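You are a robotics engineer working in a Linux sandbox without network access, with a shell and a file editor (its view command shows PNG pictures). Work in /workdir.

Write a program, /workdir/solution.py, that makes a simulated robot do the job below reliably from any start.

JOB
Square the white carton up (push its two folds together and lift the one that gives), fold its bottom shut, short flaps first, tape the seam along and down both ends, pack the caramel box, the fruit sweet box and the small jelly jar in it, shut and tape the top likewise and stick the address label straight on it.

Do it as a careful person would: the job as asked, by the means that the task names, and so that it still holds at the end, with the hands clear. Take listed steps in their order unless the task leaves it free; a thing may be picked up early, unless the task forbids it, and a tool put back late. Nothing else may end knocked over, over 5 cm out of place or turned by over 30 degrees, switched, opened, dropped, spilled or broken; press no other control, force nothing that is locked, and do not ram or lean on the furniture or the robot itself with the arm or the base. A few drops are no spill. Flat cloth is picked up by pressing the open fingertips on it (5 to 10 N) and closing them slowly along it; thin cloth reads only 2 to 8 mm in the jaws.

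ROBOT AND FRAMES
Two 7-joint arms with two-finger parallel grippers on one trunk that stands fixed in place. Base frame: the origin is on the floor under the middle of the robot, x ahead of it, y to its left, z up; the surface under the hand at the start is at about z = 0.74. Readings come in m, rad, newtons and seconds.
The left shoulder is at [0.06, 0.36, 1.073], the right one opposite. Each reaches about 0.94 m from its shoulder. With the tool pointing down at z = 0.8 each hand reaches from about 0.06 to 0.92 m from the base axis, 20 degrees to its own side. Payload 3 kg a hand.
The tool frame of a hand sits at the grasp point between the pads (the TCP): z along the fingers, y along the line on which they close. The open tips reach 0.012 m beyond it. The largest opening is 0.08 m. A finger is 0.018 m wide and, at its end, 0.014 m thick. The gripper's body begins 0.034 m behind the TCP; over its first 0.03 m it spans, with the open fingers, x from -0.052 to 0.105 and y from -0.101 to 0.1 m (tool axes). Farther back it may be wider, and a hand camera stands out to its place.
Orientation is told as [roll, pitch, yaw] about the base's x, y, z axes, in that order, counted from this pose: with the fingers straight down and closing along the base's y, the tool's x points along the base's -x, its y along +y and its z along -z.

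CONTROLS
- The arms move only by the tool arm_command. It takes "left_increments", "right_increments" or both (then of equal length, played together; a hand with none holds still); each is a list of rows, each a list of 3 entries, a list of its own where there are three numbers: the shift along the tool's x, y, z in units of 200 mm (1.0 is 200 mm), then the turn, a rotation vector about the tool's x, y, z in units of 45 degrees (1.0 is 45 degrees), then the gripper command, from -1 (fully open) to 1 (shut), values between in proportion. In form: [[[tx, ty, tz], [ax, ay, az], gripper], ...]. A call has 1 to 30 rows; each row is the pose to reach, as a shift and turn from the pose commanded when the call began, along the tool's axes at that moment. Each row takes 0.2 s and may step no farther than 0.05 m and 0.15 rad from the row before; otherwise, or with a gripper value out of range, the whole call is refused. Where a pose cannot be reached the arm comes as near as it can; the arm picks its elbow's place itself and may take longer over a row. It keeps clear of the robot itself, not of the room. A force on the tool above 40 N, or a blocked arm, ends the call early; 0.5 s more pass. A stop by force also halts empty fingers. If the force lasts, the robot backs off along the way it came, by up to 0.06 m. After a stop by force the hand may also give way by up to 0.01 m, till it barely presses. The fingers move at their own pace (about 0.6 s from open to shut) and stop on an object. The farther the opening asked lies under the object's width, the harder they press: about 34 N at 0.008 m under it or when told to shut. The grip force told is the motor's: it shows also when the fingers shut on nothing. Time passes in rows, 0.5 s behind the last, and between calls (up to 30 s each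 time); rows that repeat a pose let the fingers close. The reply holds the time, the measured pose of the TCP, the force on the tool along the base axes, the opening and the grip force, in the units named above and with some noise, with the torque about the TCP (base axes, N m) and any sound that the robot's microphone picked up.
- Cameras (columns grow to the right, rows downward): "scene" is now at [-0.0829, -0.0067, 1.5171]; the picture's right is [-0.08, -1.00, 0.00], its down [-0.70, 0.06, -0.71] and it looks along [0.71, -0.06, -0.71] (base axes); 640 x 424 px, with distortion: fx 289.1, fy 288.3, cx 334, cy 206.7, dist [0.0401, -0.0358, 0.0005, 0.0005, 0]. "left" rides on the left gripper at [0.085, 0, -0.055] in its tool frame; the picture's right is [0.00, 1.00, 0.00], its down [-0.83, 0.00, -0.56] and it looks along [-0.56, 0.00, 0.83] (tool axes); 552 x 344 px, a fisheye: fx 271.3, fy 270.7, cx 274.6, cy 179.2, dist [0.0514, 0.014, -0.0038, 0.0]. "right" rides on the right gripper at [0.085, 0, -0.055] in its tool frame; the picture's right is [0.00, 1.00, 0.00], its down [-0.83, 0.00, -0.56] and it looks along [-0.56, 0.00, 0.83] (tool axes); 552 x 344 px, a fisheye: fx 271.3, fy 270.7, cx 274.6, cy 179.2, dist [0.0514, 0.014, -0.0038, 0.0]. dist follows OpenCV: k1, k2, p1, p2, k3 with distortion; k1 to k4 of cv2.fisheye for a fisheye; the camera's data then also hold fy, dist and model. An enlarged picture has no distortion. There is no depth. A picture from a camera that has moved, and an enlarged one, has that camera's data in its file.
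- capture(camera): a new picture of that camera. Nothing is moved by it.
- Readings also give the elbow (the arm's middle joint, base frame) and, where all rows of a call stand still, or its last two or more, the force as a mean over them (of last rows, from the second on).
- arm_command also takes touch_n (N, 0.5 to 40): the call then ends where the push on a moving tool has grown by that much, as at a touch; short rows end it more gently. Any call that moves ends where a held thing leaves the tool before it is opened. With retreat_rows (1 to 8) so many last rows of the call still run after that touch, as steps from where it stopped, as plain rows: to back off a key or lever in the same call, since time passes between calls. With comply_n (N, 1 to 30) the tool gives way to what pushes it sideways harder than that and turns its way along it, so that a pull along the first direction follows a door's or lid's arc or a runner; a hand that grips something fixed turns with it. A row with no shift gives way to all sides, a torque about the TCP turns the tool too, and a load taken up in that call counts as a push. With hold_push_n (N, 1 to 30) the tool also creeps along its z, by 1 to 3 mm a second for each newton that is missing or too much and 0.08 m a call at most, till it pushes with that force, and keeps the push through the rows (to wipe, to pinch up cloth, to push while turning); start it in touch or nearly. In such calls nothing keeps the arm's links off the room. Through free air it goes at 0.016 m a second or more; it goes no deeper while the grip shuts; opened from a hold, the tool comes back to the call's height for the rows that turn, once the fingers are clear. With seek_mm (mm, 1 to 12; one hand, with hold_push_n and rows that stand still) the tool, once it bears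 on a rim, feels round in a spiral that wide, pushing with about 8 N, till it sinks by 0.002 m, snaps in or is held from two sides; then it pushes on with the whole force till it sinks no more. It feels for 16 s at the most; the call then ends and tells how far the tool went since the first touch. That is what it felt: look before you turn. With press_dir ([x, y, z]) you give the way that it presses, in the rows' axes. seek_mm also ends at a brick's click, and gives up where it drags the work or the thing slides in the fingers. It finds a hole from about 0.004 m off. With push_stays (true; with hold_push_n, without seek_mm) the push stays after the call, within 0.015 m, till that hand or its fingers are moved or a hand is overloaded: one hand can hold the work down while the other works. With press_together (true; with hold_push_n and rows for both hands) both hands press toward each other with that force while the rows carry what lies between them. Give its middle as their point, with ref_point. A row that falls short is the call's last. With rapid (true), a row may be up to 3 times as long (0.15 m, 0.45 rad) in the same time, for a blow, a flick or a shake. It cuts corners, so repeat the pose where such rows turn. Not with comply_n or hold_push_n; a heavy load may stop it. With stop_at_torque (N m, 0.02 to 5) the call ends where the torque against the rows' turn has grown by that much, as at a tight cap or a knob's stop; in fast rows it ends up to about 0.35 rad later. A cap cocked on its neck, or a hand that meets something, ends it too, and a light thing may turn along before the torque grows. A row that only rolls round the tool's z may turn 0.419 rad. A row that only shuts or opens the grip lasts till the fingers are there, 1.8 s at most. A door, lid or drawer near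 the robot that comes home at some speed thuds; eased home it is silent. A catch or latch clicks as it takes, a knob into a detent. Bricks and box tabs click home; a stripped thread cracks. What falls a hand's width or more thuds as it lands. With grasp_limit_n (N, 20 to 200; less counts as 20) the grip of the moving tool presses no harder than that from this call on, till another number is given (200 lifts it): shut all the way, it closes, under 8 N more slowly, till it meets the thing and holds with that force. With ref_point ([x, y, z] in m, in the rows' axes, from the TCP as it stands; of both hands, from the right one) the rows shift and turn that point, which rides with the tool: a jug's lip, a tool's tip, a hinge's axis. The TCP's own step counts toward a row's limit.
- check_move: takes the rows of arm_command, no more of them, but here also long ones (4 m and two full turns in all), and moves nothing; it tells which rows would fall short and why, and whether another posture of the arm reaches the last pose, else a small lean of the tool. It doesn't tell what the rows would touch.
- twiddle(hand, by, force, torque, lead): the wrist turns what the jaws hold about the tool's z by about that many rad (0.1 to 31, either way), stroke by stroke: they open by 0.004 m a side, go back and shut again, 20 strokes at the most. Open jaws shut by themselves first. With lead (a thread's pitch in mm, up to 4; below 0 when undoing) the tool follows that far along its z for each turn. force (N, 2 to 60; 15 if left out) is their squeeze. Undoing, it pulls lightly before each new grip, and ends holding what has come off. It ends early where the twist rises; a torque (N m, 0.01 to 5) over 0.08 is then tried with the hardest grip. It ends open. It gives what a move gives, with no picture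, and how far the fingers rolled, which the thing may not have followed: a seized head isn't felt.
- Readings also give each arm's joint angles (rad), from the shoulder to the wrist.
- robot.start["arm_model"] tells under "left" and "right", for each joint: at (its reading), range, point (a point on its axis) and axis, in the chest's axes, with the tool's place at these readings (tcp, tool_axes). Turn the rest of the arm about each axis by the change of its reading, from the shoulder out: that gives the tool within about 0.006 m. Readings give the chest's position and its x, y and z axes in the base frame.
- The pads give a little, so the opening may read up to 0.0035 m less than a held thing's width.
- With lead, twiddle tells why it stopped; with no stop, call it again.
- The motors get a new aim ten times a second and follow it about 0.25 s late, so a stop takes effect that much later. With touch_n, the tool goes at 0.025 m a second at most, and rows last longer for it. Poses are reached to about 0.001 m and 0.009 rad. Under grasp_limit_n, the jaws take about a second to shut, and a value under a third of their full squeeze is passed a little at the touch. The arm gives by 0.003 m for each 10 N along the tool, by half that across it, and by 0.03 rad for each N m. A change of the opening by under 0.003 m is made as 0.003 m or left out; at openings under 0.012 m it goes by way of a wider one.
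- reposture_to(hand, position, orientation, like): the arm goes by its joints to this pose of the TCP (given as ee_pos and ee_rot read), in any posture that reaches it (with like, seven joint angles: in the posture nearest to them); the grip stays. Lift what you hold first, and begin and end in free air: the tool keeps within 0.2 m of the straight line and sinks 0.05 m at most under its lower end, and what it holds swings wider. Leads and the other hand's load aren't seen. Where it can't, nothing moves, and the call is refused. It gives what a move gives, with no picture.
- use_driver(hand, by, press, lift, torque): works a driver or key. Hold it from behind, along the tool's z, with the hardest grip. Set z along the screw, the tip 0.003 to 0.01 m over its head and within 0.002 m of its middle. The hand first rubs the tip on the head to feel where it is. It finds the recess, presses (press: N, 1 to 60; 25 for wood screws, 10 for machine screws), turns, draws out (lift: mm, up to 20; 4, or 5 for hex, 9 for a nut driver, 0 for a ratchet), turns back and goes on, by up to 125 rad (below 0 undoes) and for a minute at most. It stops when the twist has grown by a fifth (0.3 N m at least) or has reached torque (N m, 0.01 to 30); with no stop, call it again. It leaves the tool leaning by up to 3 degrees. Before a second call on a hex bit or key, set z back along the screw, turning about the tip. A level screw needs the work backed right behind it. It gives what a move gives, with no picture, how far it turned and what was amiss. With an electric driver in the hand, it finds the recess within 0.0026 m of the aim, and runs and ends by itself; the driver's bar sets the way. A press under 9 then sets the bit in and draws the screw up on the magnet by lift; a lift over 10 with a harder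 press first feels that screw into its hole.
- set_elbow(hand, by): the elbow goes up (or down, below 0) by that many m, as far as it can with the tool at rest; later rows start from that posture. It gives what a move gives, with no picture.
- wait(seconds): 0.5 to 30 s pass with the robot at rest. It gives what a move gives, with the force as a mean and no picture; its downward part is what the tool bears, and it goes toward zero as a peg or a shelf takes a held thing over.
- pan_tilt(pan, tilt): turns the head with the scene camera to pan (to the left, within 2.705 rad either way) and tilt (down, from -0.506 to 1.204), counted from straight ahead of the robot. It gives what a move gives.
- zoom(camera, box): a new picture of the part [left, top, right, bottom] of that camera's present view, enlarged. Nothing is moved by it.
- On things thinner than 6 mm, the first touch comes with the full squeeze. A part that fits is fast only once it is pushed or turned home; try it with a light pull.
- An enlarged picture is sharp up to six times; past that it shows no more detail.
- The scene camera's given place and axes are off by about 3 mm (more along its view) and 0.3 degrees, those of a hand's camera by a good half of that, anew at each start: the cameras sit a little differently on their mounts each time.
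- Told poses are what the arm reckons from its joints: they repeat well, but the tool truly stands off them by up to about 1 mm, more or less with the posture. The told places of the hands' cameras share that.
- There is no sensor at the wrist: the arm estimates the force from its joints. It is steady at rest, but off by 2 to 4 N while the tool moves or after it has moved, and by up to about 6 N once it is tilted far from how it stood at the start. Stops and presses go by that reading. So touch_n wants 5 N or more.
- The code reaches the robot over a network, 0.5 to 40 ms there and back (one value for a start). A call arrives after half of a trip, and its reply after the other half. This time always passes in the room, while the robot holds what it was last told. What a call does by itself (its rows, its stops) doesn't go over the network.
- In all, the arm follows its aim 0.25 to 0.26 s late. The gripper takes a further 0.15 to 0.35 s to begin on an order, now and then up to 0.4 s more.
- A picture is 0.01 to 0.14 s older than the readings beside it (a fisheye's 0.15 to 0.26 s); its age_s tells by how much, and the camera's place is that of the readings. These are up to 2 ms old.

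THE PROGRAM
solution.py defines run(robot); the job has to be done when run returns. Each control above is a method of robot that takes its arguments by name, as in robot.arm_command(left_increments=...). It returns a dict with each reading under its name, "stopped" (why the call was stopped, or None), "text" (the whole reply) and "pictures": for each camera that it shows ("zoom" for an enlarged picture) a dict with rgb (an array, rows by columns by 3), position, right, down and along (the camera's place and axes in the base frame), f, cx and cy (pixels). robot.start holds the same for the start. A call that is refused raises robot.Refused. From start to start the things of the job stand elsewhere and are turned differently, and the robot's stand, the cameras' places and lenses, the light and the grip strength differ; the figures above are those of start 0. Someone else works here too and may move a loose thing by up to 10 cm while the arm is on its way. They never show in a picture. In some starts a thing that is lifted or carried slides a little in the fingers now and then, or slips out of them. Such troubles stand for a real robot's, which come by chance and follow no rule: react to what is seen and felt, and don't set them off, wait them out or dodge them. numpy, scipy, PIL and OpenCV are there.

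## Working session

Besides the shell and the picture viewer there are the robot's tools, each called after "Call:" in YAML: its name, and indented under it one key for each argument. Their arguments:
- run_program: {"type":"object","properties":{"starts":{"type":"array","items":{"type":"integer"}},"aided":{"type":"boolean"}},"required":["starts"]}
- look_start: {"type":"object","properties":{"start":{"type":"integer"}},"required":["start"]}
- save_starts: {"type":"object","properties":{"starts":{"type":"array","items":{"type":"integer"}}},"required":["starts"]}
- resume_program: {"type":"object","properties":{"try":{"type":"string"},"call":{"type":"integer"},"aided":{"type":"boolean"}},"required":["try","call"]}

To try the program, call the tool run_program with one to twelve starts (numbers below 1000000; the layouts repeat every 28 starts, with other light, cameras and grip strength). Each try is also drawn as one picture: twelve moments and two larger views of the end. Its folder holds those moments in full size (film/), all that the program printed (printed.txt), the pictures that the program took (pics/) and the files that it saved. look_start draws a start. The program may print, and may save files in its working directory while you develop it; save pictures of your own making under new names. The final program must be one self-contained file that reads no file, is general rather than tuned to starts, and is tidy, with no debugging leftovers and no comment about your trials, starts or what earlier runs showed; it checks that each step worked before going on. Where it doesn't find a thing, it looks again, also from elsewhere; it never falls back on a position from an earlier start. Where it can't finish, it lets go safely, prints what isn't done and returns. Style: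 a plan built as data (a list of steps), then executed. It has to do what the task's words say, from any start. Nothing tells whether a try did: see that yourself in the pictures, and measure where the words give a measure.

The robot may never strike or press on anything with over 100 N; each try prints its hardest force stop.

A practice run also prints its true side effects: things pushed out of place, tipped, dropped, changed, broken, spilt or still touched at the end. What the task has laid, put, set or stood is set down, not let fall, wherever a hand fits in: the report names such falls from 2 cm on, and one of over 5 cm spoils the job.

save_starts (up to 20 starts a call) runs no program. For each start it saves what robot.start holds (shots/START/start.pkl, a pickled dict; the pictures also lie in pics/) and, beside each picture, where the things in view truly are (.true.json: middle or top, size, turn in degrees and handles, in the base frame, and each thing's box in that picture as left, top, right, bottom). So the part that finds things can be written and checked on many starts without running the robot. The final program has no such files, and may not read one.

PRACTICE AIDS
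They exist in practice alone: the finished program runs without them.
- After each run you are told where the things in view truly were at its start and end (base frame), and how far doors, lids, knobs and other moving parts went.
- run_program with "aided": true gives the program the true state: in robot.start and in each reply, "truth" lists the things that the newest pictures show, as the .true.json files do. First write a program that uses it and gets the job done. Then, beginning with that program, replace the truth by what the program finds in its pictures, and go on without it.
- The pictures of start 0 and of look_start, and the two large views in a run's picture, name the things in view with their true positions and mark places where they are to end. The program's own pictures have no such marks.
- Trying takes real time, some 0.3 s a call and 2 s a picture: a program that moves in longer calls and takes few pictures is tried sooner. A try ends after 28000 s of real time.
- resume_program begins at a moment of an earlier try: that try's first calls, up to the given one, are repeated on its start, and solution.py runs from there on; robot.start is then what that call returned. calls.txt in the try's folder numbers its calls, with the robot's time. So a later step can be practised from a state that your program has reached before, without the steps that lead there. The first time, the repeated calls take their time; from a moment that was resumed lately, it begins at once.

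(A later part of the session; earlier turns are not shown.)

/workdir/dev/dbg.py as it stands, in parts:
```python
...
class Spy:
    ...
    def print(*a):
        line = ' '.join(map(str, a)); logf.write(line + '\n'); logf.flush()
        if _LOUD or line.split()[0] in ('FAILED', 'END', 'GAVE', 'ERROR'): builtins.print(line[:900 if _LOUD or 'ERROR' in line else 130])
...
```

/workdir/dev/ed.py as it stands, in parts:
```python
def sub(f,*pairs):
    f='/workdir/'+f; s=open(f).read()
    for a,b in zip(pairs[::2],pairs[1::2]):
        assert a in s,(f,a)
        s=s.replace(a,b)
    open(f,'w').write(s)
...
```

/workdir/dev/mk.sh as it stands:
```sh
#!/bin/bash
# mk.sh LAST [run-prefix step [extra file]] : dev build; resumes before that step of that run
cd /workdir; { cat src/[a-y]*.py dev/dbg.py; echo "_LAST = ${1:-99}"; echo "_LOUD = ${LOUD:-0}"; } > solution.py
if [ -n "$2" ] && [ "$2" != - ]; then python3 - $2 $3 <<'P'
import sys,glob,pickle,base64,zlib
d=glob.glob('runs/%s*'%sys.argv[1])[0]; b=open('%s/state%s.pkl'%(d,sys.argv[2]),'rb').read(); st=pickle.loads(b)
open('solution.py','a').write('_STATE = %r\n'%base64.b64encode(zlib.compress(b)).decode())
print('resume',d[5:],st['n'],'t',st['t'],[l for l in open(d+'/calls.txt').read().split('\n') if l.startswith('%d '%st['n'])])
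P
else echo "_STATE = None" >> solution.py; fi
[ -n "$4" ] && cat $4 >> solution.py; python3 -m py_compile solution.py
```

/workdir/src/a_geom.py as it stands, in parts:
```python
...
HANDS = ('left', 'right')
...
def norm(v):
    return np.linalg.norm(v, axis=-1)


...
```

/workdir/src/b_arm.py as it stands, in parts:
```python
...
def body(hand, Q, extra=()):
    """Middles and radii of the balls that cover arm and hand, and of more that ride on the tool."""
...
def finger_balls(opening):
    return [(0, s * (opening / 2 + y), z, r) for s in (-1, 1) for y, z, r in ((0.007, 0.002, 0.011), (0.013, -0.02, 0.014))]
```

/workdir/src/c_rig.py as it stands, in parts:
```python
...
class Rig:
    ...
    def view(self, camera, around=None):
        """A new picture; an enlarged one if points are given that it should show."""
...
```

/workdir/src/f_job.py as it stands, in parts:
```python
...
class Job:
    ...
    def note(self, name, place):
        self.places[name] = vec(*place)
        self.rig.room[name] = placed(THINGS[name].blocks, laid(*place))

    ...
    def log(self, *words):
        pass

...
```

```bash
cd /workdir && cat dev/dbg.py; cat dev/st.py; ls runs/058_start8 runs/058_start8/film | head -40
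```

```text
# ---- dev helpers
import time as _time, os as _os, pickle as _pk, base64 as _b64, traceback as _tb, zlib as _zl
np.set_printoptions(suppress=True, linewidth=250, precision=4)
def truth(rep): return {t['name']: t for t in rep.get('truth', [])}
def ang(T):
    return ' '.join('%s=%.0f' % (''.join(w[0] for w in t['name'].split()[2:4]), t['now']) for t in sorted(T.values(), key=lambda t: t['name'].split()[::-1]) if 'now' in t and 'flap' in t['name'] and abs(t['now']) > 1.5 and abs(t['now'] - 90.3) > 0.6)
def ctrue(T):
    th = 90.0
    for n, f in (('left wall', 0), ('right wall', 0), ('back wall', 1)):
        if 'white carton ' + n in T: th = T['white carton ' + n]['now']; th = 180 - th if f else th
    e = vec(cos(th), 0, sin(th)); nr = vec(sin(th), 0, -cos(th))
    mid = {'front': -e * 0.085 - Z * 0.00175, 'back': e * 0.085 + Z * 0.00175, 'right': X * 0.12 + nr * 0.00175, 'left': -X * 0.12 - nr * 0.00175}
    M, P = [], []
    for n, t in T.items():
        wd = n.split()
        if n == 'white carton': M.append(mid['front']); P.append(t['centre'])
        elif wd[-1] == 'wall':
            M.append(mid[wd[2]]); P.append(t['centre'])
            M.append({'right': X * 0.12 - e * 0.085, 'back': X * 0.12 + e * 0.085, 'left': -X * 0.12 + e * 0.085}[wd[2]]); P.append(t['pivot'])
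        elif wd[-1] == 'flap':
            M.append(mid[wd[2]] + Y * (0.0495 if wd[2] in ('left', 'right') else 0.053) * (1 if wd[3] == 'top' else -1)); P.append(t['pivot'])
    if len(M) < 4: return None
    M, P = np.array(M), np.array(P)
    R = Rotation.align_vectors(P - P.mean(0), M - M.mean(0))[0].as_matrix()
    return P.mean(0) - R @ M.mean(0), R, th
_NAMES = {'tape gun': 'red tape gun', 'label': 'address label', 'jelly jar': 'small jelly jar'}
def true_place(T, n):
    if n in ('flat carton', 'tube'):
        c = ctrue(T)
        return None if c is None else vec(*(c[0] - c[1] @ vec(cos(c[2]), 0, sin(c[2])) * 0.085)[:2], heading(c[1][:, 0]))
    if n == 'sight':
        c = ctrue(T); return None if c is None else vec(*c[0][:2], heading(c[1][:, 0]))
    t = T.get(_NAMES.get(n, n))
    return None if t is None or n == 'leaflet' else vec(*t['centre'][:2], t['yaw'] + (90 if n == 'label' else 0))
def perr(x, t, n=''):
    return '' if t is None else 'ERR %.0f,%.0f/%.1f' % (*(1000 * (x[:2] - t[:2])), 0 if 'jar' in n else wrap(x[2] - t[2], 180))
class Spy:
    def __init__(s, r, n=0): s.r = r; s.start = r.start; s.Refused = r.Refused; s.T = truth(r.start); s.now = dict(s.T); s.n = n; s.pics = []; s.last = r.start; s.tag = ''; s.inhand = {}; s.rest = {}; s.job = namedtuple('J', 'held')({})
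    def watch(s):
        for n in ('caramel box', 'fruit sweet box', 'small jelly jar', 'red tape gun', 'address label', 'white carton', 'label feeder'):
            t = s.now.get(n)
            if t is None: continue
            hand = [h for h, (m, _) in s.job.held.items() if _NAMES.get(m, m) == n]
            if hand:
                R = Rotation.from_euler('xyz', s.last[hand[0] + '_ee_rot']).as_matrix() @ DOWN
                loc = 1000 * (np.array(t['centre']) - s.last[hand[0] + '_ee_pos']) @ R
                if n in s.inhand and norm(loc - s.inhand[n]) > (6 if 'tape the' in s.tag else 3): print('  !SLIP #%d' % s.n, n, s.inhand[n].round(), loc.round(), t['yaw'], t.get('tilt')); s.inhand[n] = loc
                s.inhand.setdefault(n, loc); s.rest.pop(n, None)
            else:
                s.inhand.pop(n, None)
                busy = (n == 'white carton' and 'carton' in s.tag) or ('label' in n and 'label' in s.tag)
                if n in s.rest and norm(s.rest[n] - t['centre']) > 0.02 and not busy and abs(t['centre'][2] - s.rest[n][2] - 0.1) > 0.03: print('  !MOVED #%d' % s.n, n, s.rest[n], t['centre'], t['yaw'], t.get('tilt'))
                s.rest[n] = np.array(t['centre'])
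    def __getattr__(s, n):
        def f(**kw):
            try: rep = getattr(s.r, n)(**kw)
            except s.r.Refused as e: print('  REFUSED', n, str(e)[:200]); raise
            s.n += 1
            if truth(rep): s.now = truth(rep)
            if truth(rep) and 'left_ee_pos' in rep: s.last = rep
            if truth(rep): s.watch()
            s.T.update(s.now)
            if 'time' in rep and 'left_joint angles' in rep: s.last = rep
            if n in ('capture', 'zoom'):
                p = dict(list(rep['pictures'].values())[0]); p['rgb'] = cv2.imencode('.jpg', np.asarray(p['rgb'])[..., ::-1], [1, 97, 7, 0x111111])[1]
                s.pics.append(dict(pic=p, cam=kw['camera'], n=s.n, tag=s.tag, T=dict(s.T), q=[s.last[h + '_joint angles'] for h in HANDS], op=[s.last[h + '_grip_width'] for h in HANDS], rep={k: v for k, v in s.last.items() if 'ee_' in k}))
            if rep.get('stopped') and 'as much as was asked' not in rep['stopped']: print('  STOP #%d' % s.n, rep['stopped'][:160])
            if n == 'arm_command':
                note = ' '.join(l for l in rep['text'].split('\n') if l and not any(l.startswith(k) for k in ('time', 'left_', 'right_', 'chest', 'head pan')))
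                if any(k in note for k in ('short', 'reach', 'limit', 'clear', 'blocked', 'left the', 'slid', 'slip')) and not rep.get('stopped'): print('  NOTE #%d' % s.n, note[:400])
                s.note = note
            if rep.get('sound'): print('  SOUND #%d' % s.n, rep['sound'])
            if n == 'reposture_to':
                d = np.abs(np.array(rep[kw['hand'] + '_joint angles']) - kw['like']).max()
                if d > 0.25: print('  reposture off by %.2f' % d)
            return rep
        return f
def _freeze(o):
    if isinstance(o, (Box, Pose, Carton)): return ('@', type(o).__name__, _freeze({k: v for k, v in o.__dict__.items() if k != 'at'}))
    if isinstance(o, Layout): return ('@L', list(o))
    if isinstance(o, dict): return {k: _freeze(v) for k, v in o.items()}
    if isinstance(o, (list, tuple)): return type(o)(_freeze(v) for v in o)
    return o
def _thaw(o):
    if isinstance(o, tuple) and len(o) == 2 and isinstance(o[0], str) and o[0] == '@L': return Layout(*o[1])
    if isinstance(o, tuple) and len(o) == 3 and isinstance(o[0], str) and o[0] == '@':
        x = object.__new__(globals()[o[1]]); x.__dict__.update(_thaw(o[2]))
        if o[1] == 'Carton': x = Carton(x.place, BOTTOM_UP if x.pose.p[2] > 0.9 else UPRIGHT, x.short, x.long)
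        return x
    if isinstance(o, dict): return {k: _thaw(v) for k, v in o.items()}
    if isinstance(o, (list, tuple)): return type(o)(_thaw(v) for v in o)
    return o
def _log(job, tag, *a):
    rig = job.rig; spy = rig.robot; T = spy.now
    if tag == 'find': print('  find %s %s %.2f %.2f' % (a[0], np.round(a[1], 3), a[2], a[3]), perr(a[1], true_place(spy.T, a[0]), a[0])); return
    if tag == 'bench': return
    c = ctrue(T); C = job.carton.pose.R if job.carton else np.eye(3)
    out = [' #%d' % spy.n, tag, *[np.round(x, 4) if isinstance(x, (float, np.ndarray)) else x for x in a]]
    if tag in ('sight', 'tube', 'confirm'): out = out[:2] + [a[0][:2].round(3), a[0][2:].round(1), '%.2f' % a[1], perr(a[0], true_place(T, tag.replace('confirm', 'sight')))]
    else: out += ['F', (rig.force('left') @ C).round(0), (rig.force('right') @ C).round(0)]
    if c is not None: out += [ang(T), 'th=%.1f c=%s yaw=%.1f tilt=%.1f' % (c[2], c[0].round(3), heading(c[1][:, 0]), np.degrees(np.arccos(min(1, np.abs(c[1][2]).max()))))]
    print(' '.join(' '.join(map(str, out)).split()))
Job.log = _log
def _gunlog(job):
    rig = job.rig; g = rig.pose('right') @ GUN_GRIP.inverse(); T = rig.robot.now
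    out = 'rol %s w=%.1f' % ((1000 * (job.carton.pose.inverse().at(*g.at(*GUN_ROLLER)))).round(0), 1000 * rig.width('right'))
    out += ' M=%.2f' % (rig.reading['right_torque'] @ job.carton.w)
    if 'red tape gun' in T: out += ' off %s' % (1000 * (g.inverse().at(*T['red tape gun']['centre']) - Z * 0.029)).round(0)
    return out
Job.gunlog = _gunlog
def _labellog(job):
    t = job.rig.robot.now.get('address label')
    return '' if t is None else '%s yaw %.0f tilt %s' % ((1000 * job.rig.pose('right').inverse().at(*t['centre'])).round(0), wrap(t['yaw'] - heading(job.rig.pose('right').R[:, 0]), 180), t.get('tilt'))
Job.labellog = _labellog
Job.goodslog = lambda job: [(n[0], *(1000 * laid(*job.carton.place).inverse().at(*t['centre'])).round().astype(int).tolist(), t.get('tilt')) for n, t in job.rig.robot.now.items() if 'box' in n or 'jar' in n]
Job.stucklog = lambda job: [((1000 * job.carton.pose.inverse().at(*t['centre'])).round(), round(wrap(t['yaw'] - job.carton.place[2], 90), 1), t.get('tilt')) for n, t in job.rig.robot.now.items() if n == 'address label']
def _layoutlog(job):
    l = job.layout; lying = job.places['flat carton']
    return ' '.join(map(str, [(l.clear - lying).round(2) if l.aside else '', (l.flat - lying).round(2), l.bench.round(2), (l.berth - l.home)[:2].round(2), (l.parking - l.berth).round(2) if l.aside else '']))
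Job.layoutlog = _layoutlog
_play = Rig.play
def _play2(rig, paths, aimed=None, **o):
    if not (aimed and o): return _play(rig, paths, aimed, **o)
    P = paths['right']; job = rig.robot.job
    for i in range(0, len(P), 30):
        r = _play(rig, {'right': P[i:i + 30]}, aimed, **o); aimed = P[i:i + 30][-1]
        job.log('rolled', (1000 * job.carton.pose.inverse().at(*(aimed @ GUN_GRIP.inverse()).at(*GUN_ROLLER))).round()[::2], '%.1f' % (Rotation.from_matrix(rig.pose('right').R @ aimed.R.T).as_rotvec(degrees=True) @ job.carton.w), job.gunlog())
        if r: return r
    return False
Rig.play = _play2
def run(robot):
    global print
    import builtins
    logf = open('log.txt', 'w')
    def print(*a):
        line = ' '.join(map(str, a)); logf.write(line + '\n'); logf.flush()
        if _LOUD or line.split()[0] in ('FAILED', 'END', 'GAVE', 'ERROR'): builtins.print(line[:900 if _LOUD or 'ERROR' in line else 130])
    state = _thaw(_pk.loads(_zl.decompress(_b64.b64decode(_STATE)))) if _STATE else None
    spy = Spy(robot, state['n'] if state else 0); job = spy.job = Job(spy); i = 0
    if state:
        job.__dict__.update(state['job']); job.rig.__dict__.update(state['rig']); names = [p[0] for p in PLAN]; i = names.index(state['next']) if state['next'] in names else state['i']
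    t0 = _time.time()
    try:
        while i < min(len(PLAN), _LAST + 1):
            step = PLAN[i]; spy.tag = step.what
            print('== %d %s #%d t=%.0f real %.0f' % (i, step.what, spy.n, job.rig.reading['time'], _time.time() - t0))
            try: step.action(job, *step.arguments)
            except (Failed, robot.Refused) as e:
                print('FAILED %d #%d' % (i, spy.n), e, [f.name for f in _tb.extract_tb(e.__traceback__)][2:5])
                job.failures[step.action] += 1
                job.back_off()
                if job.failures[step.action] >= TRIES: print('GAVE UP'); break
                i -= step.back; continue
            i += 1
            st = dict(n=spy.n, t=spy.last['time'], i=i, next=PLAN[i][0] if i < len(PLAN) else None, job={k: v for k, v in job.__dict__.items() if k not in ('rig', 'failures')}, rig={k: job.rig.__dict__[k] for k in ('room', 'load', 'opening')})
            if not _os.path.exists('state%d.pkl' % i): _pk.dump(_freeze(st), open('state%d.pkl' % i, 'wb'))
        if 'extra' in globals(): extra(job)
        print('END #%d real %.0f' % (spy.n, _time.time() - t0))
    except Exception: print('ERROR', _tb.format_exc()[-700:])
    _pk.dump(spy.pics, open('pics.pkl', 'wb'))
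exec(open('/workdir/dev/fake.py').read())
exec(open('/workdir/dev/dbg.py').read())
Job.log = lambda *a: None
def state(run, step):
    st = _thaw(pickle.load(open(glob.glob('/workdir/runs/%s*/state%d.pkl' % (run, step))[0], 'rb')))
    job = Job(Fake()); job.__dict__.update(st['job']); job.rig.__dict__.update(st['rig']); return job
def pics(run):
    out = pickle.load(open(glob.glob('/workdir/runs/%s*/pics.pkl' % run)[0], 'rb'))
    for p in out:
        d = dict(p['pic']); d['rgb'] = cv2.imdecode(d['rgb'], 1)[..., ::-1]; p['view'] = View(d, *robot_balls(*p['q'], p['op']))
    return out
L = pickle.load(open('/workdir/dev/layouts.pkl', 'rb'))
def mkjob(s):
    job = Job(Fake())
    for n, p in L[s].items(): job.note({'gun': 'tape gun'}.get(n, n), p)
    job.gun_home = job.places['tape gun']; return job
runs/058_start8:
calls.txt
film
film.png
log.txt
pics
pics.pkl
printed.txt
solution.py
state11.pkl
state12.pkl
state13.pkl
state14.pkl

runs/058_start8/film:
00_0s.png
01_50s.png
02_72s.png
03_97s.png
04_128s.png
05_164s.png
06_195s.png
07_261s.png
08_337s.png
09_414s.png
10_504s.png
11_609s.png
```

```bash
cd /workdir && sed -n '/FAILED/,$p' runs/058_start8/log.txt | sed -e 's/0\.\([0-9]\)/.\1/g' | cut -c1-150; grep -n "^219 \|^218 \|^213 \|^214 \|^215 " runs/058_start8/calls.txt | cut -c1-300; grep NOTE runs/058_start8/log.txt
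```

```text
FAILED 11 #223 the tape gun is caught ['roll']
== 10 take the tape gun #225 t=482 real 119
== 11 tape the bottom #225 t=482 real 119
#230 sight [.576 .088] [-53. -1.2 0. 0. 1.6 .6] .62 ERR 1,3/.4 lb=101 rb=102 th=9.5 c=[.575 .086 .879] yaw=-53.4 tilt=.0
#242 confirm [.573 .091] [-53.5 -.4 -0. -.7 1.2 1.9] .83 ERR -3,5/-.1 lb=101 rb=102 th=9.5 c=[.575 .086 .879] yaw=-53.4 tilt=.0
#244 held rol [165. 0. -55.] w=21.9 M=-.23 off [-1. -1. -1.] F [-4. -1. 18.] [ 1. -0. -4.] lb=101 rb=102 th=9.5 c=[.577 .086 .879] yaw=-53.3 tilt=.0
#246 bear -.0011 rol [137. 1. -55.] w=22.2 M=-.88 off [-2. -1. -2.] F [-5. -0. 18.] [ 8. 0. -6.] lb=101 rb=102 th=9.5 c=[.577 .086 .879] yaw=-53.3 til
#247 rolled [121. 15.] -.1 rol [121. 0. 15.] w=21.9 M=-.12 off [-1. -1. -1.] F [-5. -1. 19.] [ 4. 0. -5.] lb=101 rb=102 th=9.5 c=[.577 .086 .879] yaw=
#248 bear .0031 rol [124. 1. 9.] w=21.9 M=.01 off [-1. -1. -1.] F [-4. -0. 18.] [ 3. -0. -2.] lb=101 rb=102 th=9.5 c=[.577 .086 .879] yaw=-53.3 tilt=.
#249 bear .0032 rol [124. 1. 9.] w=21.9 M=.16 off [-2. -0. -2.] F [-4. -0. 18.] [6. 0. 4.] fb=91 lb=101 rb=102 th=9.5 c=[.577 .086 .879] yaw=-53.3 til
#250 rolled [41. 10.] -.1 rol [41. 0. 9.] w=21.9 M=-.20 off [-1. -0. -2.] F [-4. -0. 18.] [ 1. -2. -5.] fb=91 lb=101 rb=102 th=9.5 c=[.577 .086 .879] 
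#255 steady 2 .8 .0264 F [ 1. 3. -0.] [ 1. -1. -6.] lb=101 rb=102 th=9.5 c=[.576 .086 .879] yaw=-53.4 tilt=.0
#258 rolled [1. 6.] .6 rol [-1. -1. 10.] w=21.9 M=.11 off [-1. -1. -1.] F [ 3. 0. 26.] [ 3. -2. 4.] lb=101 rb=102 th=9.5 c=[.576 .086 .879] yaw=-53.4 
#259 rolled [-48. 5.] -.8 rol [-45. -1. 11.] w=21.9 M=-.82 off [-2. -0. -2.] F [ 2. 1. 25.] [2. 0. 6.] lb=101 rb=102 th=9.5 c=[.577 .086 .879] yaw=-53
#260 rolled [-91. 4.] -1.1 rol [-89. -1. 10.] w=21.9 M=-.99 off [-2. -1. -1.] F [ 3. 1. 26.] [ 2. -1. 2.] lb=101 rb=102 th=9.5 c=[.577 .086 .879] yaw=
#261 rolled [-143. -8.] .2 rol [-144. -1. -7.] w=21.9 M=.07 off [-2. -1. -2.] F [ 2. 1. 26.] [ 0. -0. -5.] lb=101 rb=102 th=9.5 c=[.577 .086 .879] yaw
#262 bear .0028 rol [-132. -1. -5.] w=21.9 M=.22 off [-1. -1. -1.] F [ 2. 1. 26.] [-0. -0. -5.] lb=101 rb=102 th=9.5 c=[.577 .086 .879] yaw=-53.3 tilt
#263 bear .0033 rol [-132. -2. -6.] w=21.9 M=.52 off [-1. -1. -2.] F [ 3. 1. 26.] [-3. 0. -5.] lb=101 rb=102 th=9.5 c=[.577 .086 .879] yaw=-53.3 tilt=
#264 rolled [-126. -56.] 1.2 rol [-132. -2. -55.] w=22.2 M=.41 off [-1. -2. -1.] F [ 3. 1. 25.] [-3. 1. -5.] lb=101 rb=101 th=9.5 c=[.577 .086 .879] y
#265 rolled [-126. -56.] 1.3 rol [-136. -2. -53.] w=22.2 M=.55 off [-1. -2. -1.] F [ 2. 1. 24.] [-8. -2. -0.] lb=101 rb=101 th=9.5 c=[.577 .086 .879] 
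== 12 put the tape gun down #267 t=575 real 240
== 13 check the bottom tape #281 t=600 real 266
#284 tape .98587036 F [-1. -1. -0.] [ 1. -1. -2.] lb=101 th=9.5 c=[.577 .086 .879] yaw=-53.3 tilt=.0
#288 tape .6085428 F [-1. -1. -0.] [ 1. 2. -0.] lb=101 rb=101 th=9.5 c=[.577 .086 .879] yaw=-53.3 tilt=.0
END #288 real 273
213:213 444.3 s arm_command
214:214 446.1 s arm_command
215:215 447.6 s arm_command
218:218 467.2 s arm_command
219:219 470.5 s arm_command
  NOTE #219 right hand out of reach, approached as far as the arm can: row 14 (row 14: the arm would meet the other arm; short by 0.004 m and 0.0 rad) right joints allow a turn about the tool's z of: [1.047, -4.712] heard: rip
```

```bash
cd /workdir && python3 - <<'P'
exec(open('dev/ed.py').read())
sub('dev/dbg.py', "print('  NOTE #%d' % s.n, note[:400])", "print('  NOTE #%d' % s.n, note[:170], s.closest())",
"    def __getattr__(s, n):", """    def closest(s):
        q = [np.array(s.last[h + '_joint angles']) for h in HANDS]
        (a, ra), (b, rb) = (body(h, x[None], finger_balls(s.last[h + '_grip_width'])) for h, x in zip(HANDS, q))
        d = norm(a[0][:, None] - b[0][None]) - ra[:, None] - rb
        return [(*map(int, np.unravel_index(k, d.shape)), round(1000 * d.flat[k])) for k in np.argsort(d, None)[:3]], q[0].round(3).tolist(), q[1].round(3).tolist()
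    def __getattr__(s, n):""")
P
cat > /tmp/x.py <<'P'
def extra(job):
    print('END', job.rig.robot.closest()[0]); print('END', job.rig.robot.closest()[1:])
P
dev/mk.sh 10 058_start8 11 /tmp/x.py; cat dev/ed.py; cat dev/dry_stubs.py | head -80
```

```text
resume 058_start8 225 t 481.5 ['225 481.5 s arm_command']
def sub(f,*pairs):
    f='/workdir/'+f; s=open(f).read()
    for a,b in zip(pairs[::2],pairs[1::2]):
        assert a in s,(f,a)
        s=s.replace(a,b)
    open(f,'w').write(s)
def cut(f,a,b,new):
    f='/workdir/'+f; s=open(f).read(); i=s.index(a); j=s.index(b,i+1) if b else len(s)
    open(f,'w').write(s[:i]+new+s[j:])
SKIP = ['check_tape']
def bear(job, aimed, pose, way): job.rig.play({'right': between([aimed, pose])}, aimed); return 0
```

Call:
resume_program:
  try: "058_start8"
  call: 219
  aided: true

```text
start 8: the program ran to its end; ended at 471 s after 1 calls; force stops 0; side effects: gift carton back bottom is still touched; picture: runs/059_start8/film.png
truly, at the start (base frame, m): white carton middle [0.651, 0.08, 0.742], turned -92.0 degrees; caramel box middle [0.602, 0.397, 0.757], turned 100.0 degrees; white carton inside top [0.604, 0.081, 0.828], turned -92.0 degrees; fruit sweet box middle [0.679, 0.329, 0.755], turned -95.0 degrees; small jelly jar middle [0.774, 0.359, 0.769], turned -64.0 degrees; address label middle [0.555, -0.423, 0.815], turned -92.0 degrees; white carton back bottom flap middle [0.549, -0.087, 0.752], turned to 0.0 degrees (shut 90.0, open 0.0); white carton right bottom flap middle [0.552, -0.122, 0.745], turned to -0.0 degrees (shut 90.0, open 0.0); white carton back wall middle [0.645, -0.09, 0.752], turned to 178.0 degrees (shut 90.0, open 0.0); white carton back top flap middle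 [0.742, -0.093, 0.752], turned to 0.0 degrees (shut 90.0, open 0.0); red tape gun middle [0.672, -0.296, 0.769], turned -2.0 degrees; white carton front bottom flap middle [0.555, 0.083, 0.742], turned to 0.0 degrees (shut 90.0, open 0.0); white carton left bottom flap middle [0.56, 0.118, 0.749], turned to 0.0 degrees (shut 90.0, open 0.0); white carton left wall middle [0.652, 0.115, 0.749], turned to 2.0 degrees (shut 90.0, open 0.0); label feeder middle [0.581, -0.423, 0.777], turned -92.0 degrees; white carton front top flap middle [0.747, 0.077, 0.742], turned to 0.0 degrees (shut 90.0, open 0.0)
truly, at the end (base frame, m): white carton middle [0.445, 0.121, 0.879], turned -50.0 degrees; caramel box middle [0.541, 0.643, 0.757], turned 178.0 degrees; white carton inside top [0.511, 0.177, 0.926], turned -50.0 degrees; fruit sweet box middle [0.585, 0.544, 0.755], turned -2.0 degrees; small jelly jar middle [0.855, 0.631, 0.769], turned -63.0 degrees; address label middle [0.555, -0.423, 0.815], turned -92.0 degrees; white carton back bottom flap middle [0.545, 0.205, 0.931], turned to 90.8 degrees (shut 90.0, open 0.0); white carton back wall middle [0.578, 0.233, 0.879], turned to 90.4 degrees (shut 90.0, open 0.0); white carton right bottom flap middle [0.563, 0.116, 0.921], turned to 100.2 degrees (shut 90.0, open 0.0); white carton left bottom flap middle [0.46, 0.237, 0.921], turned to 100.0 degrees (shut 90.0, open 0.0); white carton left wall middle [0.433, 0.269, 0.879], turned to 89.6 degrees (shut 90.0, open 0.0); white carton right wall middle [0.591, 0.084, 0.879], turned to 89.6 degrees (shut 90.0, open 0.0); white carton front bottom flap middle [0.472, 0.143, 0.958], turned to 53.6 degrees (shut 90.0, open 0.0); white carton back top flap middle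 [0.578, 0.233, 0.783], turned to 0.3 degrees (shut 90.0, open 0.0); white carton right top flap middle [0.59, 0.084, 0.787], turned to 0.9 degrees (shut 90.0, open 0.0); white carton left top flap middle [0.433, 0.269, 0.787], turned to 0.0 degrees (shut 90.0, open 0.0)
truly, parts that move: white carton back bottom flap turns from 90 (shut) to 0 (open) degrees: 0 at the start, 0 to 90.8 on the way, 90.8 at the end; white carton right bottom flap turns from 90 (shut) to 0 (open) degrees: -0 at the start, -0 to 100.6 on the way, 100.2 at the end; white carton back wall turns from 90 (shut) to 0 (open) degrees: 178 at the start, 89.4 to 178 on the way, 90.4 at the end; white carton back top flap turns from 90 (shut) to 0 (open) degrees: 0 at the start, 0 to 1.2 on the way, 0.3 at the end; white carton front bottom flap turns from 90 (shut) to 0 (open) degrees: 0 at the start, 0 to 90.8 on the way, 53.6 at the end; white carton left bottom flap turns from 90 (shut) to 0 (open) degrees: 0 at the start, 0 to 100.8 on the way, 100 at the end; white carton left wall turns from 90 (shut) to 0 (open) degrees: 2 at the start, 2 to 90.6 on the way, 89.6 at the end; white carton front top flap turns from 90 (shut) to 0 (open) degrees: 0 at the start, 0 to 2.6 on the way, 2.4 at the end
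END [(3, 17, 26), (3, 18, 56), (3, 16, 57)]
END ([-0.108, 0.674, 0.227, 1.545, 0.518, 1.768, 0.639], [0.363, 0.899, 1.103, 1.871, -2.334, 1.484, 0.965])
END #226 real 0
```

```bash
cd /workdir && ls runs/059_start8/film; diff <(cut -d' ' -f1-4 runs/058_start8/calls.txt | head -220) <(cut -d' ' -f1-4 runs/059_start8/calls.txt) | head -20; grep -B3 -A3 "MOVED.*carton" runs/057_start1/log.txt | cut -c1-220
```

```text
00_393s.png
01_393s.png
02_414s.png
03_414s.png
04_414s.png
05_437s.png
06_437s.png
07_461s.png
08_461s.png
09_461s.png
10_471s.png
11_471s.png
191,210c191,210
< 191 404.8 s reposture_to
< 192 406.3 s reposture_to
< 193 408.5 s reposture_to
< 194 410.5 s reposture_to
< 195 410.5 s capture
< 196 412.7 s reposture_to
< 197 414.2 s reposture_to
< 198 414.2 s capture
< 199 414.2 s capture
< 200 418.9 s arm_command
< 201 420.4 s arm_command
< 202 422.3 s arm_command
< 203 423.7 s arm_command
< 204 428.0 s arm_command
< 205 429.1 s arm_command
< 206 430.1 s arm_command
< 207 434.2 s arm_command
< 208 436.1 s arm_command
< 209 438.1 s reposture_to
  find fruit sweet box [ 0.691  0.451 81.942] 0.96 1.00 ERR -1,2/-0.1
== 3 set the tape gun aside #52 t=109 real 154
  find flat carton [  0.638   0.183 -77.43 ] 0.71 0.99 ERR -4,-1/0.4
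  !MOVED #61 white carton [0.642 0.184 0.742] [0.63, 0.263, 0.742] -77.0 0
  find flat carton [  0.625   0.263 -76.347] 0.70 0.98 ERR -5,-0/0.5
  find flat carton [  0.626   0.272 -76.745] 0.70 1.00 ERR -4,-1/0.3
  find tape gun [ 0.754 -0.173 12.563] 0.58 0.91 ERR -0,2/0.6
--
#238 bear 0.0169 rol [129. -0. 8.] w=22.0 M=0.15 off [ 2. -0. 1.] F [-3. -0. 4.] [ 2. -0. -3.] bb=91 fb=91 lb=101 rb=102 th=89.8 c=[0.582 0.041 0.879] yaw=-57.0 tilt=0.1
#239 bear 0.02 rol [129. -1. 8.] w=22.0 M=0.44 off [ 1. -1. 1.] F [-2. -1. 4.] [ 4. -0. 3.] bb=91 fb=91 lb=101 rb=102 th=89.8 c=[0.582 0.041 0.879] yaw=-57.0 tilt=0.1
#240 bear 0.0212 rol [129. -1. 8.] w=22.0 M=0.53 off [ 2. -1. 0.] F [-2. -1. 4.] [4. 1. 5.] bb=91 fb=91 lb=101 rb=102 th=89.8 c=[0.582 0.041 0.879] yaw=-56.9 tilt=0.1
  !MOVED #241 white carton [ 0.509 -0.007  0.879] [0.469, 0.057, 0.879] -58.0 90
#241 rolled rol [55. -0. 8.] w=22.0 M=-0.05 off [ 1. -0. 1.] F [-3. -1. 3.] [ 5. 0. -1.] bb=91 fb=91 lb=101 rb=102 th=90.0 c=[0.542 0.102 0.879] yaw=-58.2 tilt=0.0
#246 steady 2 0.8 0.026 F [-1. -2. 1.] [ 3. 0. -4.] bb=91 fb=91 lb=100 rb=101 th=90.0 c=[0.541 0.104 0.879] yaw=-58.0 tilt=0.0
FAILED 11 #249 the tape gun is caught ['roll']
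```

View /workdir/runs/059_start8/film.png

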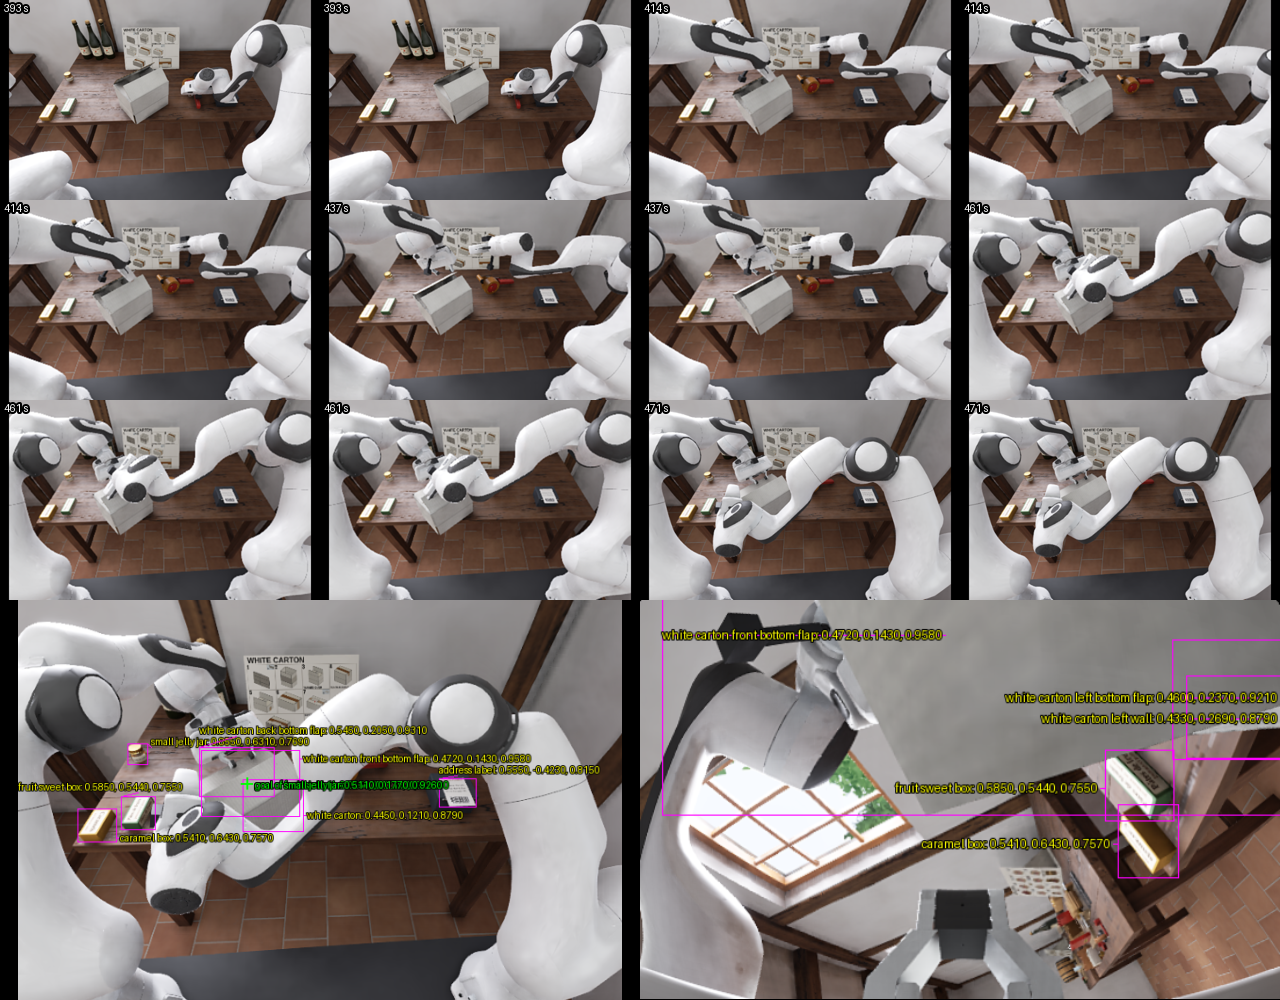

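```bash
cd /workdir && paste <(cut -d' ' -f1-4 runs/058_start8/calls.txt | sed -n 184,220p) <(cut -d' ' -f1-4 runs/059_start8/calls.txt| sed -n 184,220p) | awk '{print $1,$2,$6,$4}' | tr '\n' ';'; head -3 runs/059_start8/calls.txt; cat > /tmp/x.py <<'P'
def extra(job):
    job.rig.view('scene'); job.log('x', job.gunlog())
P
LOUD=1 dev/mk.sh 10 058_start8 11 /tmp/x.py
```

```text
184 391.6 391.6 arm_command;185 393.3 393.3 arm_command;186 396.8 396.8 arm_command;187 397.8 397.8 wait;188 399.6 399.6 reposture_to;189 399.6 399.6 capture;190 401.4 401.4 reposture_to;191 404.8 404.2 reposture_to;192 406.3 405.7 reposture_to;193 408.5 407.9 reposture_to;194 410.5 409.7 reposture_to;195 410.5 409.7 capture;196 412.7 411.9 reposture_to;197 414.2 414.0 reposture_to;198 414.2 414.0 capture;199 414.2 414.0 capture;200 418.9 418.8 arm_command;201 420.4 420.3 arm_command;202 422.3 422.2 arm_command;203 423.7 423.6 arm_command;204 428.0 427.9 arm_command;205 429.1 429.0 arm_command;206 430.1 429.9 arm_command;207 434.2 434.1 arm_command;208 436.1 435.2 arm_command;209 438.1 437.4 reposture_to;210 439.5 438.8 reposture_to;211 441.0 441.0 reposture_to;212 442.2 442.2 reposture_to;213 444.3 444.4 arm_command;214 446.1 446.1 arm_command;215 447.6 447.6 arm_command;216 454.1 454.1 arm_command;217 460.6 460.7 arm_command;218 467.2 467.2 arm_command;219 470.5 469.9 arm_command;220 472.0 470.9 arm_command;1 1.0 s wait
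2 2.5 s reposture_to
3 4.6 s reposture_to
resume 058_start8 225 t 481.5 ['225 481.5 s arm_command']
```

Call:
resume_program:
  try: "058_start8"
  call: 204
  aided: true

```text
start 8: the program ran to its end; ended at 428 s after 2 calls; force stops 0; side effects: gift carton back bottom is still touched; gift carton front bottom is still touched; gift gun is still touched; picture: runs/060_start8/film.png
truly, at the start (base frame, m): white carton middle [0.651, 0.08, 0.742], turned -92.0 degrees; caramel box middle [0.602, 0.397, 0.757], turned 100.0 degrees; white carton inside top [0.604, 0.081, 0.828], turned -92.0 degrees; fruit sweet box middle [0.679, 0.329, 0.755], turned -95.0 degrees; small jelly jar middle [0.774, 0.359, 0.769], turned -64.0 degrees; address label middle [0.555, -0.423, 0.815], turned -92.0 degrees; white carton back bottom flap middle [0.549, -0.087, 0.752], turned to 0.0 degrees (shut 90.0, open 0.0); white carton right bottom flap middle [0.552, -0.122, 0.745], turned to -0.0 degrees (shut 90.0, open 0.0); white carton back wall middle [0.645, -0.09, 0.752], turned to 178.0 degrees (shut 90.0, open 0.0); white carton back top flap middle [0.742, -0.093, 0.752], turned to 0.0 degrees (shut 90.0, open 0.0); red tape gun middle [0.672, -0.296, 0.769], turned -2.0 degrees; white carton front bottom flap middle [0.555, 0.083, 0.742], turned to 0.0 degrees (shut 90.0, open 0.0); white carton left bottom flap middle [0.56, 0.118, 0.749], turned to 0.0 degrees (shut 90.0, open 0.0); white carton left wall middle [0.652, 0.115, 0.749], turned to 2.0 degrees (shut 90.0, open 0.0); label feeder middle [0.581, -0.423, 0.777], turned -92.0 degrees; white carton front top flap middle [0.747, 0.077, 0.742], turned to 0.0 degrees (shut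 90.0, open 0.0)
truly, at the end (base frame, m): white carton middle [0.506, 0.033, 0.879], turned -53.0 degrees; caramel box middle [0.541, 0.643, 0.757], turned 178.0 degrees; white carton inside top [0.576, 0.084, 0.926], turned -53.0 degrees; fruit sweet box middle [0.585, 0.544, 0.755], turned -2.0 degrees; small jelly jar middle [0.855, 0.631, 0.769], turned -63.0 degrees; address label middle [0.555, -0.423, 0.815], turned -92.0 degrees; white carton left bottom flap middle [0.529, 0.149, 0.92], turned to 100.8 degrees (shut 90.0, open 0.0); red tape gun middle [0.711, -0.094, 1.056], turned 126.0 degrees; white carton left wall middle [0.503, 0.183, 0.879], turned to 90.6 degrees (shut 90.0, open 0.0); white carton back bottom flap middle [0.61, 0.112, 0.932], turned to 90.8 degrees (shut 90.0, open 0.0); white carton front bottom flap middle [0.541, 0.058, 0.932], turned to 90.8 degrees (shut 90.0, open 0.0); white carton back wall middle [0.645, 0.138, 0.879], turned to 89.4 degrees (shut 90.0, open 0.0); white carton right bottom flap middle [0.622, 0.021, 0.92], turned to 100.6 degrees (shut 90.0, open 0.0); white carton left top flap middle [0.503, 0.183, 0.787], turned to 0.0 degrees (shut 90.0, open 0.0); white carton back top flap middle [0.644, 0.137, 0.783], turned to 0.9 degrees (shut 90.0, open 0.0); white carton front top flap middle [0.507, 0.033, 0.783], turned to 0.4 degrees (shut 90.0, open 0.0)
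truly, parts that move: white carton back bottom flap turns from 90 (shut) to 0 (open) degrees: 0 at the start, 0 to 90.8 on the way, 90.8 at the end; white carton right bottom flap turns from 90 (shut) to 0 (open) degrees: -0 at the start, -0 to 100.6 on the way, 100.6 at the end; white carton back wall turns from 90 (shut) to 0 (open) degrees: 178 at the start, 89.4 to 178 on the way, 89.4 at the end; white carton back top flap turns from 90 (shut) to 0 (open) degrees: 0 at the start, 0 to 1.1 on the way, 0.9 at the end; white carton front bottom flap turns from 90 (shut) to 0 (open) degrees: 0 at the start, 0 to 90.8 on the way, 90.8 at the end; white carton left bottom flap turns from 90 (shut) to 0 (open) degrees: 0 at the start, 0 to 100.8 on the way, 100.8 at the end; white carton left wall turns from 90 (shut) to 0 (open) degrees: 2 at the start, 2 to 90.6 on the way, 90.6 at the end; white carton front top flap turns from 90 (shut) to 0 (open) degrees: 0 at the start, 0 to 0.4 on the way, 0.4 at the end
#227 x rol [120. 0. 15.] w=21.9 M=-0.23 off [-1. -1. -1.] F [ 0. -1. 18.] [ 2. -2. -4.] lb=101 rb=101 th=90.6 c=[0.576 0.085 0.879] yaw=-53.5 tilt=0.1
END #227 real 1
```

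Call:
resume_program:
  try: "058_start8"
  call: 207
  aided: true

```text
start 8: the program ran to its end; ended at 434 s after 2 calls; force stops 0; side effects: gift carton back bottom is still touched; gift carton front bottom is still touched; gift gun is still touched; picture: runs/061_start8/film.png
truly, at the start (base frame, m): white carton middle [0.651, 0.08, 0.742], turned -92.0 degrees; caramel box middle [0.602, 0.397, 0.757], turned 100.0 degrees; white carton inside top [0.604, 0.081, 0.828], turned -92.0 degrees; fruit sweet box middle [0.679, 0.329, 0.755], turned -95.0 degrees; small jelly jar middle [0.774, 0.359, 0.769], turned -64.0 degrees; address label middle [0.555, -0.423, 0.815], turned -92.0 degrees; white carton back bottom flap middle [0.549, -0.087, 0.752], turned to 0.0 degrees (shut 90.0, open 0.0); white carton right bottom flap middle [0.552, -0.122, 0.745], turned to -0.0 degrees (shut 90.0, open 0.0); white carton back wall middle [0.645, -0.09, 0.752], turned to 178.0 degrees (shut 90.0, open 0.0); white carton back top flap middle [0.742, -0.093, 0.752], turned to 0.0 degrees (shut 90.0, open 0.0); red tape gun middle [0.672, -0.296, 0.769], turned -2.0 degrees; white carton front bottom flap middle [0.555, 0.083, 0.742], turned to 0.0 degrees (shut 90.0, open 0.0); white carton left bottom flap middle [0.56, 0.118, 0.749], turned to 0.0 degrees (shut 90.0, open 0.0); white carton left wall middle [0.652, 0.115, 0.749], turned to 2.0 degrees (shut 90.0, open 0.0); label feeder middle [0.581, -0.423, 0.777], turned -92.0 degrees; white carton front top flap middle [0.747, 0.077, 0.742], turned to 0.0 degrees (shut 90.0, open 0.0)
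truly, at the end (base frame, m): white carton middle [0.506, 0.033, 0.879], turned -53.0 degrees; caramel box middle [0.541, 0.643, 0.757], turned 178.0 degrees; white carton inside top [0.576, 0.084, 0.926], turned -53.0 degrees; fruit sweet box middle [0.585, 0.544, 0.755], turned -2.0 degrees; small jelly jar middle [0.855, 0.631, 0.769], turned -63.0 degrees; address label middle [0.555, -0.423, 0.815], turned -92.0 degrees; white carton left bottom flap middle [0.529, 0.149, 0.92], turned to 100.8 degrees (shut 90.0, open 0.0); red tape gun middle [0.664, -0.03, 1.052], turned 126.0 degrees; white carton left wall middle [0.503, 0.183, 0.879], turned to 90.6 degrees (shut 90.0, open 0.0); white carton back bottom flap middle [0.61, 0.112, 0.932], turned to 90.8 degrees (shut 90.0, open 0.0); white carton front bottom flap middle [0.541, 0.058, 0.931], turned to 90.9 degrees (shut 90.0, open 0.0); white carton back wall middle [0.645, 0.138, 0.879], turned to 89.4 degrees (shut 90.0, open 0.0); white carton right bottom flap middle [0.623, 0.021, 0.918], turned to 103.9 degrees (shut 90.0, open 0.0); white carton left top flap middle [0.503, 0.183, 0.787], turned to 0.0 degrees (shut 90.0, open 0.0); white carton front top flap middle [0.507, 0.033, 0.783], turned to 0.4 degrees (shut 90.0, open 0.0); white carton right wall middle [0.648, -0.013, 0.879], turned to 90.6 degrees (shut 90.0, open 0.0)
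truly, parts that move: white carton back bottom flap turns from 90 (shut) to 0 (open) degrees: 0 at the start, 0 to 90.8 on the way, 90.8 at the end; white carton right bottom flap turns from 90 (shut) to 0 (open) degrees: -0 at the start, -0 to 103.9 on the way, 103.9 at the end; white carton back wall turns from 90 (shut) to 0 (open) degrees: 178 at the start, 89.4 to 178 on the way, 89.4 at the end; white carton back top flap turns from 90 (shut) to 0 (open) degrees: 0 at the start, 0 to 0 on the way, 0 at the end; white carton front bottom flap turns from 90 (shut) to 0 (open) degrees: 0 at the start, 0 to 90.9 on the way, 90.9 at the end; white carton left bottom flap turns from 90 (shut) to 0 (open) degrees: 0 at the start, 0 to 100.8 on the way, 100.8 at the end; white carton left wall turns from 90 (shut) to 0 (open) degrees: 2 at the start, 2 to 90.6 on the way, 90.6 at the end; white carton front top flap turns from 90 (shut) to 0 (open) degrees: 0 at the start, 0 to 0.4 on the way, 0.4 at the end
#227 x rol [40. 0. 11.] w=21.9 M=-0.22 off [-1. -0. -1.] F [-0. -1. 18.] [ 1. -0. -6.] fb=91 lb=101 rb=104 th=90.6 c=[0.575 0.085 0.879] yaw=-53.5 tilt=0.0
END #227 real 1
```

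```bash
cd /workdir; grep -A12 "^#23[0-3] held" runs/057_start1/log.txt | cut -c1-110
```

```text
#231 held rol [167. -0. -56.] w=22.0 M=0.14 off [ 2. -0. 0.] F [ 1. 1. 13.] [-0. -0. -3.] bb=86 fb=86 lb=101 r
#233 bear 0 rol [139. 0. -56.] w=22.0 M=-0.83 off [ 2. -1. 1.] F [-2. -1. 17.] [ 7. -1. -3.] bb=91 lb=101 rb=1
#234 bear -0.0016 rol [139. -0. -56.] w=22.0 M=-0.70 off [ 1. -0. 1.] F [-2. -1. 17.] [ 6. -1. -4.] bb=91 lb=1
#235 rolled rol [128. -0. 9.] w=22.0 M=-0.84 off [ 1. -1. 0.] F [-2. 0. 18.] [15. -2. 8.] bb=91 lb=101 rb=102 
#236 bear 0 rol [128. -0. 9.] w=22.0 M=-0.85 off [ 1. -1. 0.] F [-2. -0. 18.] [15. -2. 8.] bb=91 fb=91 lb=101 
#237 bear 0.0102 rol [128. -1. 9.] w=22.0 M=-0.36 off [ 1. -0. 1.] F [-4. -0. 19.] [25. 1. 29.] bb=91 fb=91 lb
  STOP #238 stopped in row 2 (right hand): the force on the tool passed its limit at 45 N (the readings are fr
#238 bear 0.0169 rol [129. -0. 8.] w=22.0 M=0.15 off [ 2. -0. 1.] F [-3. -0. 4.] [ 2. -0. -3.] bb=91 fb=91 lb=
#239 bear 0.02 rol [129. -1. 8.] w=22.0 M=0.44 off [ 1. -1. 1.] F [-2. -1. 4.] [ 4. -0. 3.] bb=91 fb=91 lb=101
#240 bear 0.0212 rol [129. -1. 8.] w=22.0 M=0.53 off [ 2. -1. 0.] F [-2. -1. 4.] [4. 1. 5.] bb=91 fb=91 lb=101
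  !MOVED #241 white carton [ 0.509 -0.007  0.879] [0.469, 0.057, 0.879] -58.0 90
#241 rolled rol [55. -0. 8.] w=22.0 M=-0.05 off [ 1. -0. 1.] F [-3. -1. 3.] [ 5. 0. -1.] bb=91 fb=91 lb=101 rb
#246 steady 2 0.8 0.026 F [-1. -2. 1.] [ 3. 0. -4.] bb=91 fb=91 lb=100 rb=101 th=90.0 c=[0.541 0.104 0.879] ya
```

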